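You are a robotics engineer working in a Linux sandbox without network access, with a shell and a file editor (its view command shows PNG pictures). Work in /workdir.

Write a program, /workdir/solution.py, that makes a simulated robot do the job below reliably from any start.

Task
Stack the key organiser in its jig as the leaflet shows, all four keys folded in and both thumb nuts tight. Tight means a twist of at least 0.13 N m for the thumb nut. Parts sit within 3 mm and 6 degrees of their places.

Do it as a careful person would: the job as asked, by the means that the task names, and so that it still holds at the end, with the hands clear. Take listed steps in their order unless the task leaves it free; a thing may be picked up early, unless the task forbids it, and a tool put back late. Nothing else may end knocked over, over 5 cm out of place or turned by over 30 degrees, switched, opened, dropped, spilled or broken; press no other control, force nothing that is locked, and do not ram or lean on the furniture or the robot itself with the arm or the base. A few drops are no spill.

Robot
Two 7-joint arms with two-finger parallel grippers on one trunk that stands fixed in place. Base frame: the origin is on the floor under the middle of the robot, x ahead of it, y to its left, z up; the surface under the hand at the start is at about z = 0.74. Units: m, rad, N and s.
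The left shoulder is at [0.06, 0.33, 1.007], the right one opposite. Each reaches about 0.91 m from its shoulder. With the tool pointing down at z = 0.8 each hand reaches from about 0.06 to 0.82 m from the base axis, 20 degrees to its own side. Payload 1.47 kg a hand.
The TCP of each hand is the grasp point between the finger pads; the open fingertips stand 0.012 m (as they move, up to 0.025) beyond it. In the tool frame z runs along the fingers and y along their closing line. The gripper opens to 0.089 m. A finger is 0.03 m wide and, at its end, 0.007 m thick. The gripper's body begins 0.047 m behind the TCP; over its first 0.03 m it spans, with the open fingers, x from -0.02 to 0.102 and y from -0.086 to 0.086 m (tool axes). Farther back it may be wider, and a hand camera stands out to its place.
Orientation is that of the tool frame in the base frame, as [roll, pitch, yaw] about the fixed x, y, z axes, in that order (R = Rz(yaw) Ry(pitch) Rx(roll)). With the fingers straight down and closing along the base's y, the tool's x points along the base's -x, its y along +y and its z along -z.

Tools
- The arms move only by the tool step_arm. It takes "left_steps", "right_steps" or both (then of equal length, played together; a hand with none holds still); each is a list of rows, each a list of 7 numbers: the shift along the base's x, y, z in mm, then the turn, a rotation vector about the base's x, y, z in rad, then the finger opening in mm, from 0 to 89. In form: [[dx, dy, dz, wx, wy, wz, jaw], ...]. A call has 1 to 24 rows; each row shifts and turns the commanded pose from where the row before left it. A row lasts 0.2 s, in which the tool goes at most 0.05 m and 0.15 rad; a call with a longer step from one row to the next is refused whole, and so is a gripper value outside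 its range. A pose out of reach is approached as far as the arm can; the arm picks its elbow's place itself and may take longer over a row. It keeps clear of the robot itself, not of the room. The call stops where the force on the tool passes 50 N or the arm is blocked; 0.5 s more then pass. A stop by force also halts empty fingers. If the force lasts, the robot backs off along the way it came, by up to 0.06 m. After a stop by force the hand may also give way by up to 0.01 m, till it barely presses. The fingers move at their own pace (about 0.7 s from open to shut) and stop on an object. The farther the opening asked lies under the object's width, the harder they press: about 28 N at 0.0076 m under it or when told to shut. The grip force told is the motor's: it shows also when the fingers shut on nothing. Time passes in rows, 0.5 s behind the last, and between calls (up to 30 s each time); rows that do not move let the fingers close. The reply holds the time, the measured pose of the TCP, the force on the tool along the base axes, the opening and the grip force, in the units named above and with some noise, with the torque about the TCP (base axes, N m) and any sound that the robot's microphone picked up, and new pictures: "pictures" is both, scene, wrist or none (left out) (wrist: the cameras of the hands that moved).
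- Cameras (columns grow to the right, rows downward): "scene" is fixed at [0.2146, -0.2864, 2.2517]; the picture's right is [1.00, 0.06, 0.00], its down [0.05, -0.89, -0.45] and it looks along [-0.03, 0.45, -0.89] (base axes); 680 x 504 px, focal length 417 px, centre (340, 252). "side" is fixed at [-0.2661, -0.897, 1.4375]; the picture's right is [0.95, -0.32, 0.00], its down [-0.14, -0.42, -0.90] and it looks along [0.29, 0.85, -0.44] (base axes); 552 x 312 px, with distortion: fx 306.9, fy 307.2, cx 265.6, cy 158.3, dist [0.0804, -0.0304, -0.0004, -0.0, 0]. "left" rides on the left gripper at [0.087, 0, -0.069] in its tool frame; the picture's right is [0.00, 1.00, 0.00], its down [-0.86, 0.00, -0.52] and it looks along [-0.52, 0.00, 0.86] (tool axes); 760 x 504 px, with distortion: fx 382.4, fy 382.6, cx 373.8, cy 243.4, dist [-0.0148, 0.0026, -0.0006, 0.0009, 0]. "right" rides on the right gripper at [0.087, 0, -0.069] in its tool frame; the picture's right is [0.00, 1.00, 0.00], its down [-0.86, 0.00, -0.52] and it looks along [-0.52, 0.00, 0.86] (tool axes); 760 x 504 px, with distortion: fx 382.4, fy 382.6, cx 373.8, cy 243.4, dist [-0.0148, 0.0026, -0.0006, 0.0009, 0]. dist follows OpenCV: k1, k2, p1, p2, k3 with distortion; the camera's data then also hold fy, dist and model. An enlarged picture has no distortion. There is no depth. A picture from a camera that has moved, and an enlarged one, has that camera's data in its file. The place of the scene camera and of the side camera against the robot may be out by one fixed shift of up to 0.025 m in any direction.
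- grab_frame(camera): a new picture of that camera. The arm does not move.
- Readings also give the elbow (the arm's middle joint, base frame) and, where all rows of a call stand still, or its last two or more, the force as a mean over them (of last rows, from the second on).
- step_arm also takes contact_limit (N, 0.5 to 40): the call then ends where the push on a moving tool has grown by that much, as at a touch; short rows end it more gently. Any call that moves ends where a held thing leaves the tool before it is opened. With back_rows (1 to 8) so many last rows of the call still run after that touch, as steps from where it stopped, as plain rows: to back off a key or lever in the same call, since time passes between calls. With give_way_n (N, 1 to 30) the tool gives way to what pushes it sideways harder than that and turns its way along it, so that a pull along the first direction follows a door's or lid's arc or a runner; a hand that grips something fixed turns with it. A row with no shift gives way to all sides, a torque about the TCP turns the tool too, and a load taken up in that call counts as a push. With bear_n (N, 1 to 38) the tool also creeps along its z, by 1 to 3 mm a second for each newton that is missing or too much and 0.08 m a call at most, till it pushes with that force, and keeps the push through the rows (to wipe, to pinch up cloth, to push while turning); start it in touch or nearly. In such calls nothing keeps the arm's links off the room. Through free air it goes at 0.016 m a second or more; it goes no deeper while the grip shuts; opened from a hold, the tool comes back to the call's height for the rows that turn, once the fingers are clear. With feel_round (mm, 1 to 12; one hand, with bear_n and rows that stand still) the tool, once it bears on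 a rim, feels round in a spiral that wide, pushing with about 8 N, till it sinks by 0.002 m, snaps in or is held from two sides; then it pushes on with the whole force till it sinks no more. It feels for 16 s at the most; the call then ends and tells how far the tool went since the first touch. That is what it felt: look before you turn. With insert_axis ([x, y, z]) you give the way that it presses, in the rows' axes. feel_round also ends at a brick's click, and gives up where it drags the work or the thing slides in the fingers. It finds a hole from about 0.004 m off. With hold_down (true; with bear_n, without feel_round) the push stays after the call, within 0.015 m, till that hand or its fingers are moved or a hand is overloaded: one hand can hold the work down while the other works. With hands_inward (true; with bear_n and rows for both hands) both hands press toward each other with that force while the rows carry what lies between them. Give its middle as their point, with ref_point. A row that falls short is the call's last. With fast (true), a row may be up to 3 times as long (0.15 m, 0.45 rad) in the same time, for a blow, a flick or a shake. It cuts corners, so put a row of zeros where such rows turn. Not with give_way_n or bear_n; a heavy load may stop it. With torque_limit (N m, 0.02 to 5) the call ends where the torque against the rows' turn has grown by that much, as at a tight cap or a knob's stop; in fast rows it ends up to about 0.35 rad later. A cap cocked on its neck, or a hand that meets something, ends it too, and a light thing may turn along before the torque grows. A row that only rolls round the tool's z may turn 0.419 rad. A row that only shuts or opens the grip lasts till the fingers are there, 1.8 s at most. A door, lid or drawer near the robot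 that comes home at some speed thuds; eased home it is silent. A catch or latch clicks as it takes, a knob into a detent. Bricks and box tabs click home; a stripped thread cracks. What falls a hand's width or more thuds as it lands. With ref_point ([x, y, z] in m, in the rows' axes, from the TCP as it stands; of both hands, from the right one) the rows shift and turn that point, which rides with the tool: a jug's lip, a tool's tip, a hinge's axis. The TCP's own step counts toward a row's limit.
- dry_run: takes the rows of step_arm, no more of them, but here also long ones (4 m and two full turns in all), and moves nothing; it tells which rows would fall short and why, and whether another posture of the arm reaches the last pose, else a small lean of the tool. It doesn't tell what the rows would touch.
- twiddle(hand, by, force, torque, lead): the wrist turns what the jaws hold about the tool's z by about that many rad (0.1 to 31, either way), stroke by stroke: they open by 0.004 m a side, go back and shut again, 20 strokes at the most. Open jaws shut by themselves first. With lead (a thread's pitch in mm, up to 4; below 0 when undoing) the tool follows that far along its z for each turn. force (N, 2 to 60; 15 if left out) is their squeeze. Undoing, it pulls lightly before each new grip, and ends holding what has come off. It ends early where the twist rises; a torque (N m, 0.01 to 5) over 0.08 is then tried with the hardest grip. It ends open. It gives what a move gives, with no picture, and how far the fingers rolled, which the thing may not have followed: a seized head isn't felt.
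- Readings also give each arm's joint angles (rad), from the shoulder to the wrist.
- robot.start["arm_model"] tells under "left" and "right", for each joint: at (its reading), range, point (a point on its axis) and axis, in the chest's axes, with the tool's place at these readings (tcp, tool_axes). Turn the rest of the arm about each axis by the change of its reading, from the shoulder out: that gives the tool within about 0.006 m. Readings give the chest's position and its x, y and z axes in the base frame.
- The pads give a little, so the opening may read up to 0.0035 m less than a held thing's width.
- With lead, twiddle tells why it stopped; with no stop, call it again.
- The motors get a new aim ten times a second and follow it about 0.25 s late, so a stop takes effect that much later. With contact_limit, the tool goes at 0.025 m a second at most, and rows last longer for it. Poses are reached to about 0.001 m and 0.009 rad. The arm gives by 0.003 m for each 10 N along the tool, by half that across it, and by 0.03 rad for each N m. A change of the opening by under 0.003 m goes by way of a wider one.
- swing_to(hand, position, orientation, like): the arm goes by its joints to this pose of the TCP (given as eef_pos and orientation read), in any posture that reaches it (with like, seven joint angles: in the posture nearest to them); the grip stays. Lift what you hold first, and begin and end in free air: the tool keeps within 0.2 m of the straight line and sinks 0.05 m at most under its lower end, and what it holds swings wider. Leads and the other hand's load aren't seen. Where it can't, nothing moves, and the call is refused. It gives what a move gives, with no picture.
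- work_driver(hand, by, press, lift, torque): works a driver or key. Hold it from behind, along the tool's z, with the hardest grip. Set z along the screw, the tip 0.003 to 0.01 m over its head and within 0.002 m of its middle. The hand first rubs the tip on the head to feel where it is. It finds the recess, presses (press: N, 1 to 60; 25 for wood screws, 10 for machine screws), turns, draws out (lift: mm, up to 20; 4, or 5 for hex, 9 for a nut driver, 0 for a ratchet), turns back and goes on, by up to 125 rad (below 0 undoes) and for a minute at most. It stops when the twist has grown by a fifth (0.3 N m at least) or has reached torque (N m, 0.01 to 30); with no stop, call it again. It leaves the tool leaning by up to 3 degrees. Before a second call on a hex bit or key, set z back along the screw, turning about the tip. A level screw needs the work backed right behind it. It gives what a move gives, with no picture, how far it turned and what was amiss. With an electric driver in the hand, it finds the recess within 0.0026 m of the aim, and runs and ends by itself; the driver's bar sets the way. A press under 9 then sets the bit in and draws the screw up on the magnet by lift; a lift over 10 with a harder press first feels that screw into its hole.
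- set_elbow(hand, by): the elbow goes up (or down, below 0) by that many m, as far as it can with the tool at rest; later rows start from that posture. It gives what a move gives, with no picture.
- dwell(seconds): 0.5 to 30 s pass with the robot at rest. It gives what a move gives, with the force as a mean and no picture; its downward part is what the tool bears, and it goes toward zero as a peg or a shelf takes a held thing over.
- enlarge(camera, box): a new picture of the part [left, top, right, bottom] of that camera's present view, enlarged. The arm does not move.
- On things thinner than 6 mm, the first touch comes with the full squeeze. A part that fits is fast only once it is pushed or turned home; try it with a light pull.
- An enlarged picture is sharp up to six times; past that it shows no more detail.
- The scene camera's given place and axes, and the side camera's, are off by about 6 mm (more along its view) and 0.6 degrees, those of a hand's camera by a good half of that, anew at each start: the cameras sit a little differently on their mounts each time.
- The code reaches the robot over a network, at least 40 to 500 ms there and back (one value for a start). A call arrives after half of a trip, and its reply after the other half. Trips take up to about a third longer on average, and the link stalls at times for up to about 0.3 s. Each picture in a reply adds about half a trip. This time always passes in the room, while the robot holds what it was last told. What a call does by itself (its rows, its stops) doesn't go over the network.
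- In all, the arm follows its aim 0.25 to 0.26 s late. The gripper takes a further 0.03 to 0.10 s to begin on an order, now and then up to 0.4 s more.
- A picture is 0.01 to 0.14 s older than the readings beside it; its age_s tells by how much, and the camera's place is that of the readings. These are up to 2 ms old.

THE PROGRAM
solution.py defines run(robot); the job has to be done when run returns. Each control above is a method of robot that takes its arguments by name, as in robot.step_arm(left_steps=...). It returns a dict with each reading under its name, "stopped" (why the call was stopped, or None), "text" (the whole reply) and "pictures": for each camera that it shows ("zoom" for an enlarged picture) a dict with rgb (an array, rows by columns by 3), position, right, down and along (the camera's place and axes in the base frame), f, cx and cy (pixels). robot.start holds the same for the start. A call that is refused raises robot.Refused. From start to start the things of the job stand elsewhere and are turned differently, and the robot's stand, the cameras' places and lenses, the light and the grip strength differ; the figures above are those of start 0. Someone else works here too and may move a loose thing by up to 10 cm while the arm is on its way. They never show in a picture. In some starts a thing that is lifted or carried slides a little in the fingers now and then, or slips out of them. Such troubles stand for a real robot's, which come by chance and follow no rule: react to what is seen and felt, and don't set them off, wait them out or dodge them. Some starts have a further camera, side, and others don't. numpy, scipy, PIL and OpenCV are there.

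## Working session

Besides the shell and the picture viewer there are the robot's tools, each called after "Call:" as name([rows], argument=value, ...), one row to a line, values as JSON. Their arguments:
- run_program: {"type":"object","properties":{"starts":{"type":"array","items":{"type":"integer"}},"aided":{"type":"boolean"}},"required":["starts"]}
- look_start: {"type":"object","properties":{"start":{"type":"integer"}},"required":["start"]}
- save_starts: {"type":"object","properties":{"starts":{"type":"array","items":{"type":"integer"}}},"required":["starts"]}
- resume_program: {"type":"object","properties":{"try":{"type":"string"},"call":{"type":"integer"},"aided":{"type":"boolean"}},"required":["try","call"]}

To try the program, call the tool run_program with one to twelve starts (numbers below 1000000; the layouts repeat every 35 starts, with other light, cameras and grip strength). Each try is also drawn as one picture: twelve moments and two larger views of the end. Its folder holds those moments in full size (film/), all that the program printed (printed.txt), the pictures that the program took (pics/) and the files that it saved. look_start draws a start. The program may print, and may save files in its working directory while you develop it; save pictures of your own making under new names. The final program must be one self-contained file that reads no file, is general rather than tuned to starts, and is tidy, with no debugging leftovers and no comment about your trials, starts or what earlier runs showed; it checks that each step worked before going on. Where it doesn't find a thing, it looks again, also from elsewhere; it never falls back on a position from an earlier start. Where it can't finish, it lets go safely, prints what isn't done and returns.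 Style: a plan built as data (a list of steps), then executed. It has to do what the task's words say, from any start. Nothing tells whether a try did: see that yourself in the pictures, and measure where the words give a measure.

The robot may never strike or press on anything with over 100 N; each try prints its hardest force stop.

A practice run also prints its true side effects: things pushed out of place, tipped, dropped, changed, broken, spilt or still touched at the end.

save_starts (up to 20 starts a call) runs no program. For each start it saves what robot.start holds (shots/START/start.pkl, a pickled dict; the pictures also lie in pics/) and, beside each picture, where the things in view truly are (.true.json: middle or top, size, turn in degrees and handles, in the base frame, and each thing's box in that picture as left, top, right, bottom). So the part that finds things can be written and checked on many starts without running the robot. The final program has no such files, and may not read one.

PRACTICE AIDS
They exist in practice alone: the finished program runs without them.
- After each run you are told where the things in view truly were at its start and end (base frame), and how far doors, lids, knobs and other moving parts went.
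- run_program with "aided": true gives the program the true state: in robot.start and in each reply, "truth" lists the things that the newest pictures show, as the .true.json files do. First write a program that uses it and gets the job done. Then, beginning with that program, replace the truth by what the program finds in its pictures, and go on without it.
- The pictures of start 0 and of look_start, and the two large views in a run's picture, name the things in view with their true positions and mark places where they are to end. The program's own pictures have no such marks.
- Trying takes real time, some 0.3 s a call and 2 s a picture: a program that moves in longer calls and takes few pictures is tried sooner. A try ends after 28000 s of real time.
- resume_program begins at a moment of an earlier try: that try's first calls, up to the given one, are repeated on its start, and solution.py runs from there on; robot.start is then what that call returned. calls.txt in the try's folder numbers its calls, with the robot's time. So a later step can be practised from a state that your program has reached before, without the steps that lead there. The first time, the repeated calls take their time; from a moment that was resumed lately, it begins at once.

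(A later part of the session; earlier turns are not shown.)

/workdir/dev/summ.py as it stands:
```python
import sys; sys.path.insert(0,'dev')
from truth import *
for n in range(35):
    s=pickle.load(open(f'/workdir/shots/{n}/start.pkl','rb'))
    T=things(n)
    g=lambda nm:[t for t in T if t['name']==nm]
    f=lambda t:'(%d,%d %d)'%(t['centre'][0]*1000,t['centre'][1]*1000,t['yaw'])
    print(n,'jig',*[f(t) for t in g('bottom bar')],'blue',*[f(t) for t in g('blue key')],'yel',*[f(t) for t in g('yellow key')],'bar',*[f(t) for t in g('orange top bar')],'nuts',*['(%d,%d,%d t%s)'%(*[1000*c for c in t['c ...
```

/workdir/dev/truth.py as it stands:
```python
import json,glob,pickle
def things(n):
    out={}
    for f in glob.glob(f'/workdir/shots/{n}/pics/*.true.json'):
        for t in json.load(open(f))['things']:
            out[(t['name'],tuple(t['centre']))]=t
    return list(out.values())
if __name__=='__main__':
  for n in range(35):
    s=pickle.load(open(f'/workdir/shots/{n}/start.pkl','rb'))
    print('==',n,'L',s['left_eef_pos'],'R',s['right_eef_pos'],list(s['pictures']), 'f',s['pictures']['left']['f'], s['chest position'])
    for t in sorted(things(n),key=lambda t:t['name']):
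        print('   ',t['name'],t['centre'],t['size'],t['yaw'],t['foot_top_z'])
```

```bash
cd /workdir; python3 dev/summ.py 2>&1 | head -80; cat dev/exp_over.py | head -80; ls runs/014_start0 runs/014_start0/* | head -60
```

```text
0 jig (680,65 -90) blue (671,255 -93) yel (533,261 -93) bar (731,-146 -93) nuts (735,59,745 t0) (605,34,745 t0) R [479, -132, 998] True 382 382
1 jig (680,-35 -90) blue (734,188 -89) yel (596,185 -89) bar (709,-220 -108) nuts (726,73,745 t0) (629,-47,745 t0) R [426, -181, 1068] True 382 382
2 jig (680,115 -90) blue (746,305 -97) yel (609,323 -97) bar (663,-74 -94) nuts (610,-213,745 t0) (557,195,745 t0) R [450, -107, 1017] True 382 382
3 jig (680,115 -90) blue (708,279 -93) yel (570,286 -93) bar (738,-99 -91) nuts (527,-195,745 t0) (620,6,745 t0) R [440, -141, 1047] True 382 382
4 jig (680,65 -90) blue (663,248 -92) yel (526,252 -92) bar (667,-159 -98) nuts (739,46,745 t0) (592,111,745 t0) R [364, -144, 1093] True 382 382
5 jig (680,-35 -90) blue (688,183 -83) yel (551,167 -83) bar (739,-234 -96) nuts (718,43,745 t0) (614,-54,745 t0) R [341, -615, 1014] True 382 382
6 jig blue (737,277 -112) yel (609,328 -112) bar (757,-77 -83) nuts (614,58,745 t0) (600,-21,748 t90) R [438, -147, 1015] True 382 382
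7 jig (680,-35 -90) blue (688,167 -72) yel (557,124 -72) bar (741,-229 -91) nuts (537,-70,745 t0) (706,-132,745 t0) R [478, -308, 1035] True 382 382
8 jig (730,15 -90) blue (729,177 -82) yel (593,159 -82) bar (730,-183 -85) nuts (797,-87,745 t0) (575,-152,753 t0) R [421, -191, 1061] True 382 382
9 jig (680,65 -90) blue (701,265 -90) yel (563,265 -90) bar (735,-114 -90) nuts (562,26,745 t0) (726,100,745 t0) R [382, -84, 1095] True 382 382
10 jig (680,15 -90) blue (720,220 -68) yel (593,167 -68) bar (751,-197 -86) nuts (739,-70,745 t0) (539,-224,745 t0) R [428, -175, 1080] True 382 382
11 jig (680,-35 -90) blue (737,165 -84) yel (599,152 -84) bar (667,-194 -84) nuts (565,-344,745 t0) (569,-73,745 t0) R [433, -161, 1011] True 382 382
12 jig (730,115 -90) blue (753,271 -93) yel (616,277 -93) bar (786,-90 -90) nuts (583,-72,745 t0) (608,33,745 t0) R [481, -112, 1026] True 382 382
13 jig (680,65 -90) blue (726,222 -101) yel (591,248 -101) bar (736,-140 -90) nuts (798,-204,745 t0) (518,-7,745 t0) R [430, -170, 1037] True 382 382
14 jig (680,-35 -90) blue (699,121 -111) yel (570,170 -111) bar (662,-218 -90) nuts (562,-325,745 t0) (724,-43,745 t0) R [401, -230, 1066] True 382 382
15 jig (680,165 -90) blue (733,340 -91) yel (595,342 -91) bar (673,6 -86) nuts (554,215,745 t0) (617,154,745 t0) R [459, -53, 1008] True 382 382
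16 jig (730,115 -90) blue (766,314 -68) yel (638,262 -68) bar (740,-78 -103) nuts (819,-53,745 t0) (660,76,745 t0) R [438, -148, 1053] True 382 382
17 jig (680,115 -90) blue (701,339 -89) yel (563,337 -89) bar (721,-103 -90) nuts (527,132,745 t0) (727,22,745 t0) R [439, -146, 1064] True 382 382
18 jig (680,15 -90) blue (747,182 -97) yel (610,199 -97) bar (704,-147 -72) nuts (615,68,745 t0) (607,1,745 t0) R [578, -225, 992] True 382 382
19 jig (680,-35 -90) blue (695,177 -86) yel (558,168 -86) bar (687,-209 -86) nuts (596,-54,745 t0) (734,-113,745 t0) R [415, -204, 1031] True 382 382
20 jig blue (726,257 -72) yel (595,215 -72) bar (741,-156 -94) nuts (542,-25,745 t0) (576,67,745 t0) R [464, -650, 994] True 382 382
21 jig (680,65 -90) blue (695,253 -89) yel (557,251 -89) bar (749,-110 -90) nuts (512,53,745 t0) (580,9,745 t0) R [431, -168, 1006] True 382 382
22 jig blue (788,205 -70) yel (658,157 -70) bar (736,-202 -88) nuts (620,-41,745 t0) (562,-24,745 t0) R [350, -605, 1092] True 382 382
23 jig (680,-35 -90) blue (743,129 -91) yel (605,130 -91) bar (701,-191 -72) nuts (573,22,745 t0) (717,-64,745 t0) R [430, -169, 1035] True 382 382
24 jig (680,-35 -90) blue (751,172 -91) yel (613,173 -91) bar (736,-212 -89) nuts (548,-302,745 t0) (529,-66,745 t0) R [430, -170, 1066] True 382 382
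25 jig (680,15 -90) blue (699,224 -81) yel (563,202 -81) bar (668,-137 -92) nuts (731,-79,745 t0) (580,-21,745 t0) R [440, -142, 1033] True 382 382
26 jig blue (734,190 -93) yel (597,198 -93) bar (732,-194 -91) nuts (880,-191,745 t0) (597,-189,753 t0) R [401, -229, 1071] True 382 382
27 jig blue (735,278 -80) yel (599,255 -80) bar (718,-63 -93) nuts (793,-122,745 t0) (682,119,745 t0) R [376, -106, 1097] True 382 382
28 jig (680,65 -90) blue (726,278 -87) yel (589,270 -87) bar (736,-140 -90) nuts (588,-59,745 t0) (657,-252,745 t0) R [417, -200, 1041] True 382 382
29 jig (680,-35 -90) blue (737,112 -105) yel (604,147 -105) bar (737,-209 -99) nuts (567,-44,745 t0) (542,-186,745 t0) R [428, -176, 1038] True 382 382
30 jig (680,65 -90) blue (704,240 -81) yel (567,218 -81) bar (736,-140 -90) nuts (542,-93,745 t0) (758,37,745 t0) R [528, -219, 991] True 382 382
31 jig blue (399,582 -47) yel (298,488 -47) bar (652,303 -45) nuts (695,403,745 t0) (536,484,745 t0) R [390, 29, 1050] True 382 382
32 jig blue (770,324 -95) yel (632,336 -95) bar (733,-85 -87) nuts (612,-126,753 t0) (684,-210,745 t0) R [437, -153, 996] True 382 382
33 jig (680,65 -90) blue (705,271 -90) yel (567,271 -90) bar (750,-128 -104) nuts (587,137,745 t0) (643,-243,745 t0) R [452, -665, 1073] True 382 382
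34 jig (680,165 -90) blue (739,370 -90) yel (601,370 -90) bar (697,-56 -90) nuts (583,265,745 t0) (575,111,745 t0) R [388, -45, 1086] True 382 382
import numpy as np, pickle, cv2
from scipy.spatial.transform import Rotation as Rot
np.set_printoptions(suppress=True,linewidth=200)
DOWN=np.diag([-1.,1,-1])
def Rz(a): return Rot.from_euler('z',a).as_matrix()
def RV(v): return Rot.from_rotvec(v).as_matrix()
def VR(R): return Rot.from_matrix(R).as_rotvec()
LOG=[]
ST={}
class Arm:
    def __init__(s,robot,side):
        s.robot=robot; s.side=side; ST.setdefault('r',robot.start); s.jaw=89; s.yaw=0.; s.sync()
        s.yaw=np.arctan2(-s.R[0,1],s.R[1,1])
    def sync(s): s.cp=s.p; s.cR=s.R
    @property
    def r(s): return ST['r']
    @property
    def p(s): return np.array(s.r[s.side+'_eef_pos'])
    @property
    def R(s): return Rot.from_euler('xyz',s.r[s.side+'_orientation']).as_matrix()
    @property
    def F(s): return np.array(s.r[s.side+'_wrist_force'])
    def rows(s,rows,**k):
        ST['r']=s.robot.step_arm(**{s.side+'_steps':[[float(x) for x in r] for r in rows]},**k)
        for r in rows:
            s.cp=s.cp+np.array(r[:3])/1000; s.cR=RV(r[3:6])@s.cR
        if s.r['stopped']: print('STOPPED',s.r['stopped']); s.sync()
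        elif np.linalg.norm(s.cp-s.p)>0.006: print('SHORT',s.cp,s.p); s.sync()
        return s.r
    def say(s,tag=''):
        r=s.r
        print(tag,'t',r['clock'],'p',r[s.side+'_eef_pos'],'o',r[s.side+'_orientation'],'F',r[s.side+'_wrist_force'],'T',r[s.side+'_wrist_torque'],'gap',r[s.side+'_finger_gap'],r[s.side+'_gripper_force'],'j7',r[s.side+'_joint angles'][6])
    def go(s,p,yaw=None,jaw=None,tilt=None,step=40,tip=0.,**k):
        "tilt: rotvec in tool axes; tip: p is the point tip along tool z"
        if jaw is not None: s.jaw=jaw
        if yaw is None: yaw=s.yaw
        Rt=Rz(yaw)@DOWN
        if tilt is not None: Rt=Rt@RV(tilt)
        p=np.array(p)-Rt[:,2]*tip
        dy=yaw-s.yaw
        d=(p-s.cp)*1000
        w2=VR(Rt@(Rz(dy)@s.cR).T)
        n=int(max(1,np.ceil(np.linalg.norm(d)/step),np.ceil(np.hypot(dy,np.linalg.norm(w2))/0.14)))
        rows=[];Rp=s.cR
        for i in range(1,n+1):
            Rn=Rz(dy*(i/n-1))@RV(w2*i/n)@Rz(dy)@s.cR
            rows.append([*(d/n),*VR(Rn@Rp.T),s.jaw]);Rp=Rn
        for i in range(0,n,24):
            if s.rows(rows[i:i+24],**k)['stopped']: break
        s.yaw=yaw
        return np.round((s.p-p)*1000,2),np.round(VR(s.R@Rt.T),4)
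    def grip(s,jaw):
        s.jaw=jaw; s.rows([[0,0,0,0,0,0,jaw]])
    def shot(s,tag,at=None,zoom=3):
        if at is None:
            r=s.robot.grab_frame(camera=s.side); pic=r['pictures'][s.side]
        else:
            c=s.R.T@(np.array(at)-s.p)-[0.087,0,-0.069]
            x,y,z=c[1],c@[-0.856,0,-0.517],c@[-0.517,0,0.856]
            u,v=373.8+382.4*x/z,243.4+382.4*y/z
            w,h=380/zoom,252/zoom
            u=np.clip(u,w,760-w);v=np.clip(v,h,504-h)
            r=s.robot.enlarge(camera=s.side,box=[int(u-w),int(v-h),int(u+w),int(v+h)]); pic=r['pictures']['zoom']
        if s.side+'_eef_pos' in r: ST['r']=r
        LOG.append(dict(tag=tag,side=s.side,p=s.p,R=s.R,pic=pic,gap=s.r[s.side+'_finger_gap'],truth=r.get('truth')))
        cv2.imwrite(f's{len(LOG)-1:02d}_{tag}.png',pic['rgb'][...,::-1])
        pickle.dump(LOG,open('log.pkl','wb'))
        return r
def tr(r,name):
    return [(t['centre'],t['yaw'],t['tilt']) for t in r.get('truth') or [] if t['name']==name]
def run(robot):
    R=Arm(robot,'right'); L=Arm(robot,'left')
    d=np.radians
    R.go([0.42,-0.22,1.06],d(-5),jaw=0)
    L.go([0.42,0.22,1.06],d(15),jaw=0)
    L.rows([[0,0,0,0,0,0,0]]*2)
    a=L.shot('firstL'); b=R.shot('firstR')
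    T=(a.get('truth') or [])+(b.get('truth') or [])+robot.start['truth']
    J=[t for t in T if t['name']=='bottom bar'][0]
    c=np.array(J['centre']); ang=d(J['yaw']+90); B=Rz(ang); c[2]=0
runs/014_start0/calls.txt
runs/014_start0/film.png
runs/014_start0/log.pkl
runs/014_start0/printed.txt
runs/014_start0/s00_far_red.png
runs/014_start0/s01_near_red.png
runs/014_start0/s02_held_red.png
runs/014_start0/s03_after_red.png
runs/014_start0/s04_far_blu.png
runs/014_start0/s05_near_blu.png
runs/014_start0/s06_held_blu.png
runs/014_start0/s07_after_blu.png
runs/014_start0/s08_far_whi.png
runs/014_start0/s09_near_whi.png
runs/014_start0/s10_held_whi.png
runs/014_start0/s11_after_whi.png
runs/014_start0/s12_far_whi.png
runs/014_start0/s13_near_whi.png
runs/014_start0/s14_held_whi.png
runs/014_start0/s15_after_whi.png
runs/014_start0/s16_far_yel.png
runs/014_start0/s17_near_yel.png
runs/014_start0/s18_held_yel.png
runs/014_start0/s19_after_yel.png
runs/014_start0/s20_far_gre.png
runs/014_start0/s21_near_gre.png
runs/014_start0/s22_held_gre.png
runs/014_start0/s23_after_gre.png
runs/014_start0/s24_far_ora.png
runs/014_start0/s25_near_ora.png
runs/014_start0/s26_held_ora.png
runs/014_start0/s27_after_ora.png
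runs/014_start0/s28_far_thu.png
runs/014_start0/s29_near_thu.png
runs/014_start0/s30_held_thu.png
runs/014_start0/s31_nut_on.png
runs/014_start0/solution.py

runs/014_start0:
calls.txt
film
film.png
log.pkl
pics
printed.txt
s00_far_red.png
s01_near_red.png
s02_held_red.png
s03_after_red.png
s04_far_blu.png
s05_near_blu.png
s06_held_blu.png
s07_after_blu.png
s08_far_whi.png
s09_near_whi.png
s10_held_whi.png
s11_after_whi.png
s12_far_whi.png
s13_near_whi.png
s14_held_whi.png
```

```bash
cd /workdir; ls runs/010_start41; cat dev/mont.py; python3 dev/mont.py 3 620 runs/010_start41/s0*.png runs/010_start41/s1*.png 2>/dev/null || python3 dev/mont.py 3 620 runs/010_start41/s0*.png
```

```text
calls.txt
film
film.png
log.pkl
pics
printed.txt
s00_firstL.png
s01_firstR.png
s02_overL.png
s03_overR.png
s04_leaf.png
solution.py
import sys,cv2,numpy as np,os
def mont(files,cols,out='/workdir/dev/v.png',w=760,h=504,label=True):
    ims=[]
    for f in files:
        im=cv2.imread(f) if isinstance(f,str) else f
        sc=min(w/im.shape[1],h/im.shape[0])
        im=cv2.resize(im,None,fx=sc,fy=sc,interpolation=cv2.INTER_AREA if sc<1 else cv2.INTER_CUBIC)
        c=np.zeros((h,w,3),np.uint8); c[:im.shape[0],:im.shape[1]]=im[:h,:w]
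        if label and isinstance(f,str): cv2.putText(c,os.path.basename(f)[:-4],(4,16),0,0.55,(0,255,255),1,cv2.LINE_AA)
        ims.append(c)
    while len(ims)%cols: ims.append(np.zeros((h,w,3),np.uint8))
    cv2.imwrite(out,np.vstack([np.hstack(ims[i:i+cols]) for i in range(0,len(ims),cols)]))
if __name__=='__main__':
    cols=int(sys.argv[1]); w=int(sys.argv[2])
    mont(sys.argv[3:],cols,w=w,h=int(w*504/760))
```

View /workdir/dev/v.png

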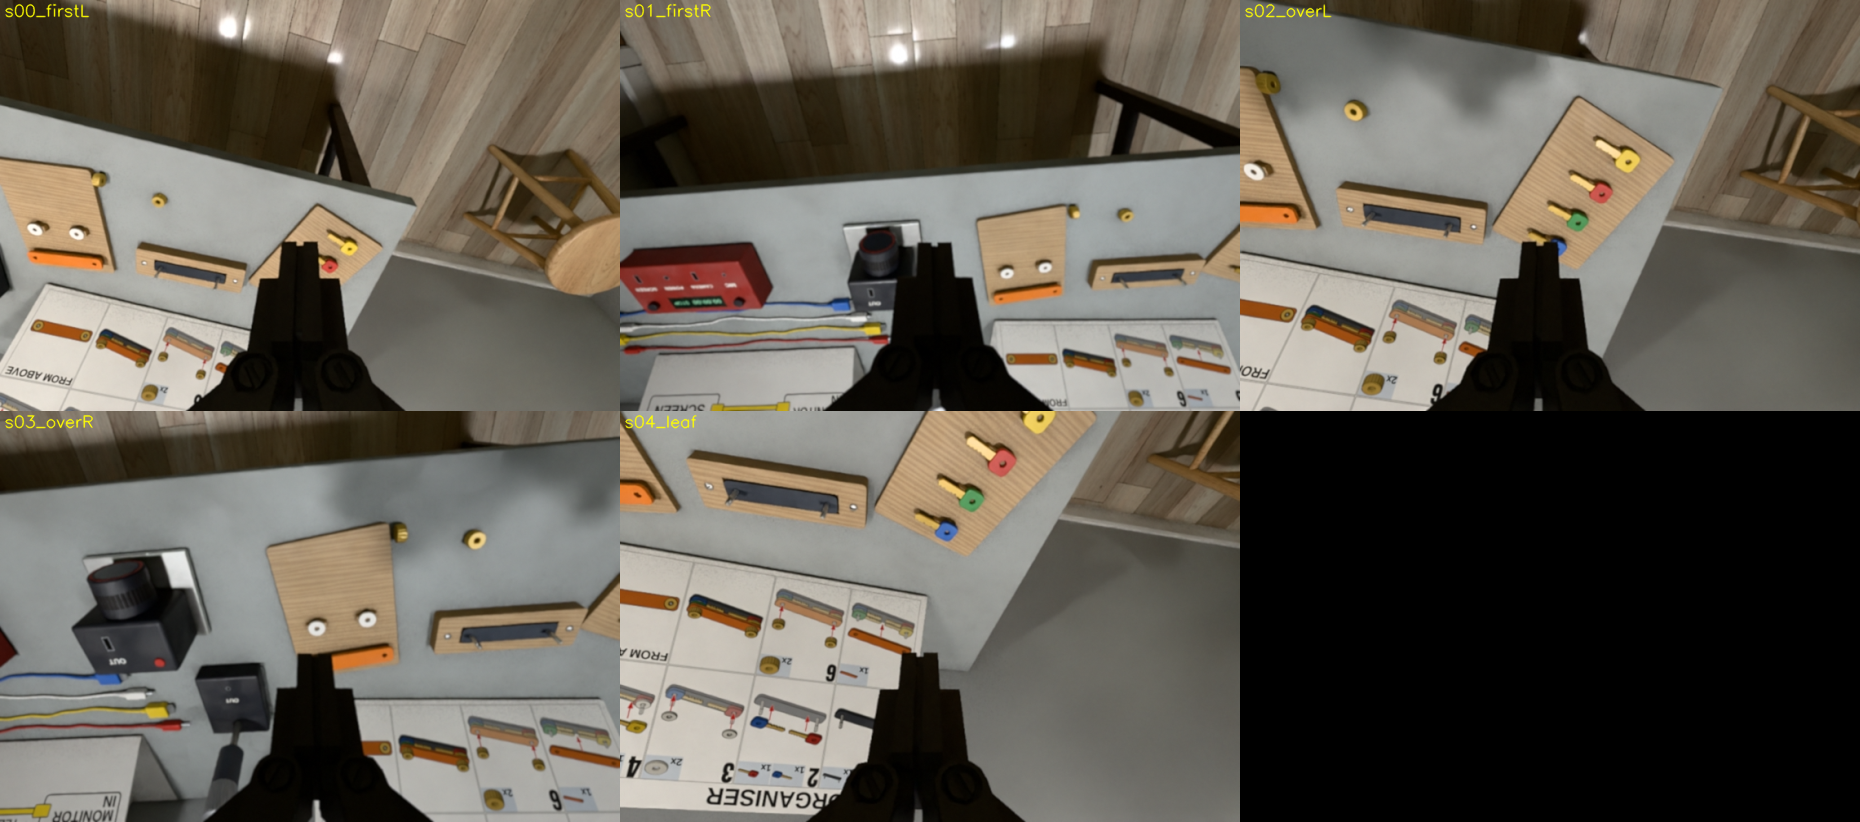

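View /workdir/runs/014_start0/film.png

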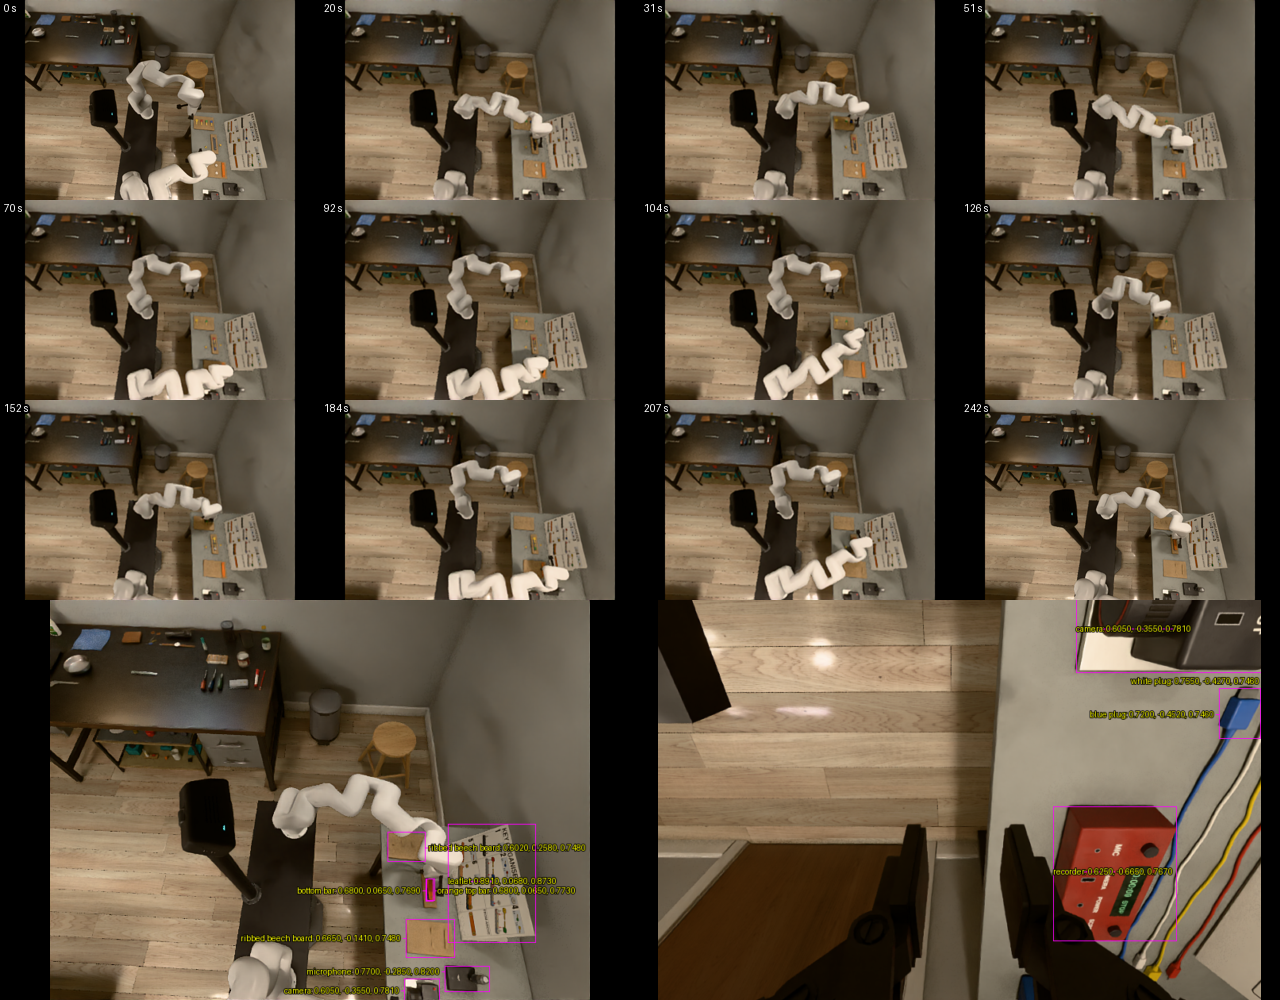

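```bash
cd /workdir; cat runs/015_start0/printed.txt | cut -c1-420 | head -30; tail -22 solution.py; python3 dev/mont.py 3 620 runs/014_start0/s{20,24,28,10,26,27}_*.png
```

```text
start t 241.7 [679.2 108.8 782.2] F [-0.5, 0.0, 0.5] T [-0.04, 0.01, 0.01] gap 16.6 27.7 roll 115 110 
tw t 288.4 [680.6 110.1 781.3] F [-1.0, -0.2, -0.4] T [0.01, 0.0, 0.01] gap 25.8 0.1 roll 147 142 
['fingers rolled: 12.008', 'strokes: 6'] ['stopped', 'text', 'fingers rolled', 'strokes', 'truth', 'pictures']
    tw [([0.735, 0.059, 0.745], -5.0, 0), ([0.68, 0.11, 0.783], 11.0, 0)]
tw t 336.7 [679.8 110.6 781.9] F [0.5, 0.3, 0.1] T [0.0, 0.01, -0.01] gap 25.8 0.0 roll 177 174 
['fingers rolled: 12.008', 'strokes: 6'] ['stopped', 'text', 'fingers rolled', 'strokes', 'truth', 'pictures']
    tw [([0.735, 0.059, 0.745], -5.0, 0), ([0.68, 0.11, 0.782], 42.0, 0)]
tw t 376.2 [679.4 109.5 781.6] F [-0.2, 0.4, -1.1] T [0.0, -0.02, 0.03] gap 25.8 0.1 roll 42 27 
['fingers rolled: 12.008', 'strokes: 5'] ['stopped', 'text', 'fingers rolled', 'strokes', 'truth', 'pictures']
    tw [([0.735, 0.059, 0.745], -5.0, 0), ([0.68, 0.11, 0.78], 75.0, 0)]
tw t 399.1 [679.8 109.8 781.7] F [1.0, -0.4, 0.2] T [-0.02, 0.01, 0.01] gap 25.8 0.1 roll 142 136 r
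['fingers rolled: 1.745', 'strokes: 3', 'stopped: the twist at the wrist rose to the torque asked for'] ['stopped', 'text', 'fingers rolled', 'strokes', 'truth', 'pictures']
    tw [([0.735, 0.059, 0.745], -5.0, 0), ([0.68, 0.11, 0.78], -41.0, 0)]
    h.move(top(h.aim,max(830,h.aim[2,3])),top(g),raised(g,55)); shot(h,'far_'+name[:3])
    h.move(raised(g,20)); shot(h,'near_'+name[:3])
    print(name,'touch',h.lower(g,stride=3)); h.set_jaw(0); say(h,'grip')
    held=inverse(h.pose)@src; held[1,3]=(inverse(G))[1,3]
    d=dst@inverse(held); d[:3,:3]=(dst@G)[:3,:3]
    hov=raised(d,790-dst[2,3])
    h.move(raised(g,15),stride=10); h.move(top(g),top(d),hov); shot(h,'held_'+name[:3],name)
    h.lower(raised(d,-2)); print('  bottom',place_of(h.pose@held)-place_of(dst))
    for k in range(3):
        if (h.pose@held)[2,3]-dst[2,3]<(1.0 if 'bar' in name else 2.5) or (nut and k): break
        s=h.feel(); say(h,'  feel'); print('  bottom',place_of(h.pose@held)-place_of(dst))
        if s<1: break
    if nut: return
    h.set_jaw(width+9); h.move(raised(h.aim,30),stride=10); shot(h,'after_'+name[:3],name)

def extra(r): print([l for l in r['text'].split('\n') if not l.startswith(('left_','right_','chest','clock'))], [k for k in r if not k.startswith(('left_','right_','chest','clock'))])
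def run(robot):
    L=Hand(robot,'left'); L.jaw=0
    say(L,'start')
    for k in range(4):
        L.read(robot.twiddle(hand='left',by=12,force=15,torque=0.2,lead=0.8)); L.aim=L.pose; L.jaw=L.gap
        say(L,'tw'); extra(L.reply); shot(L,'tw','thumb nut')
```

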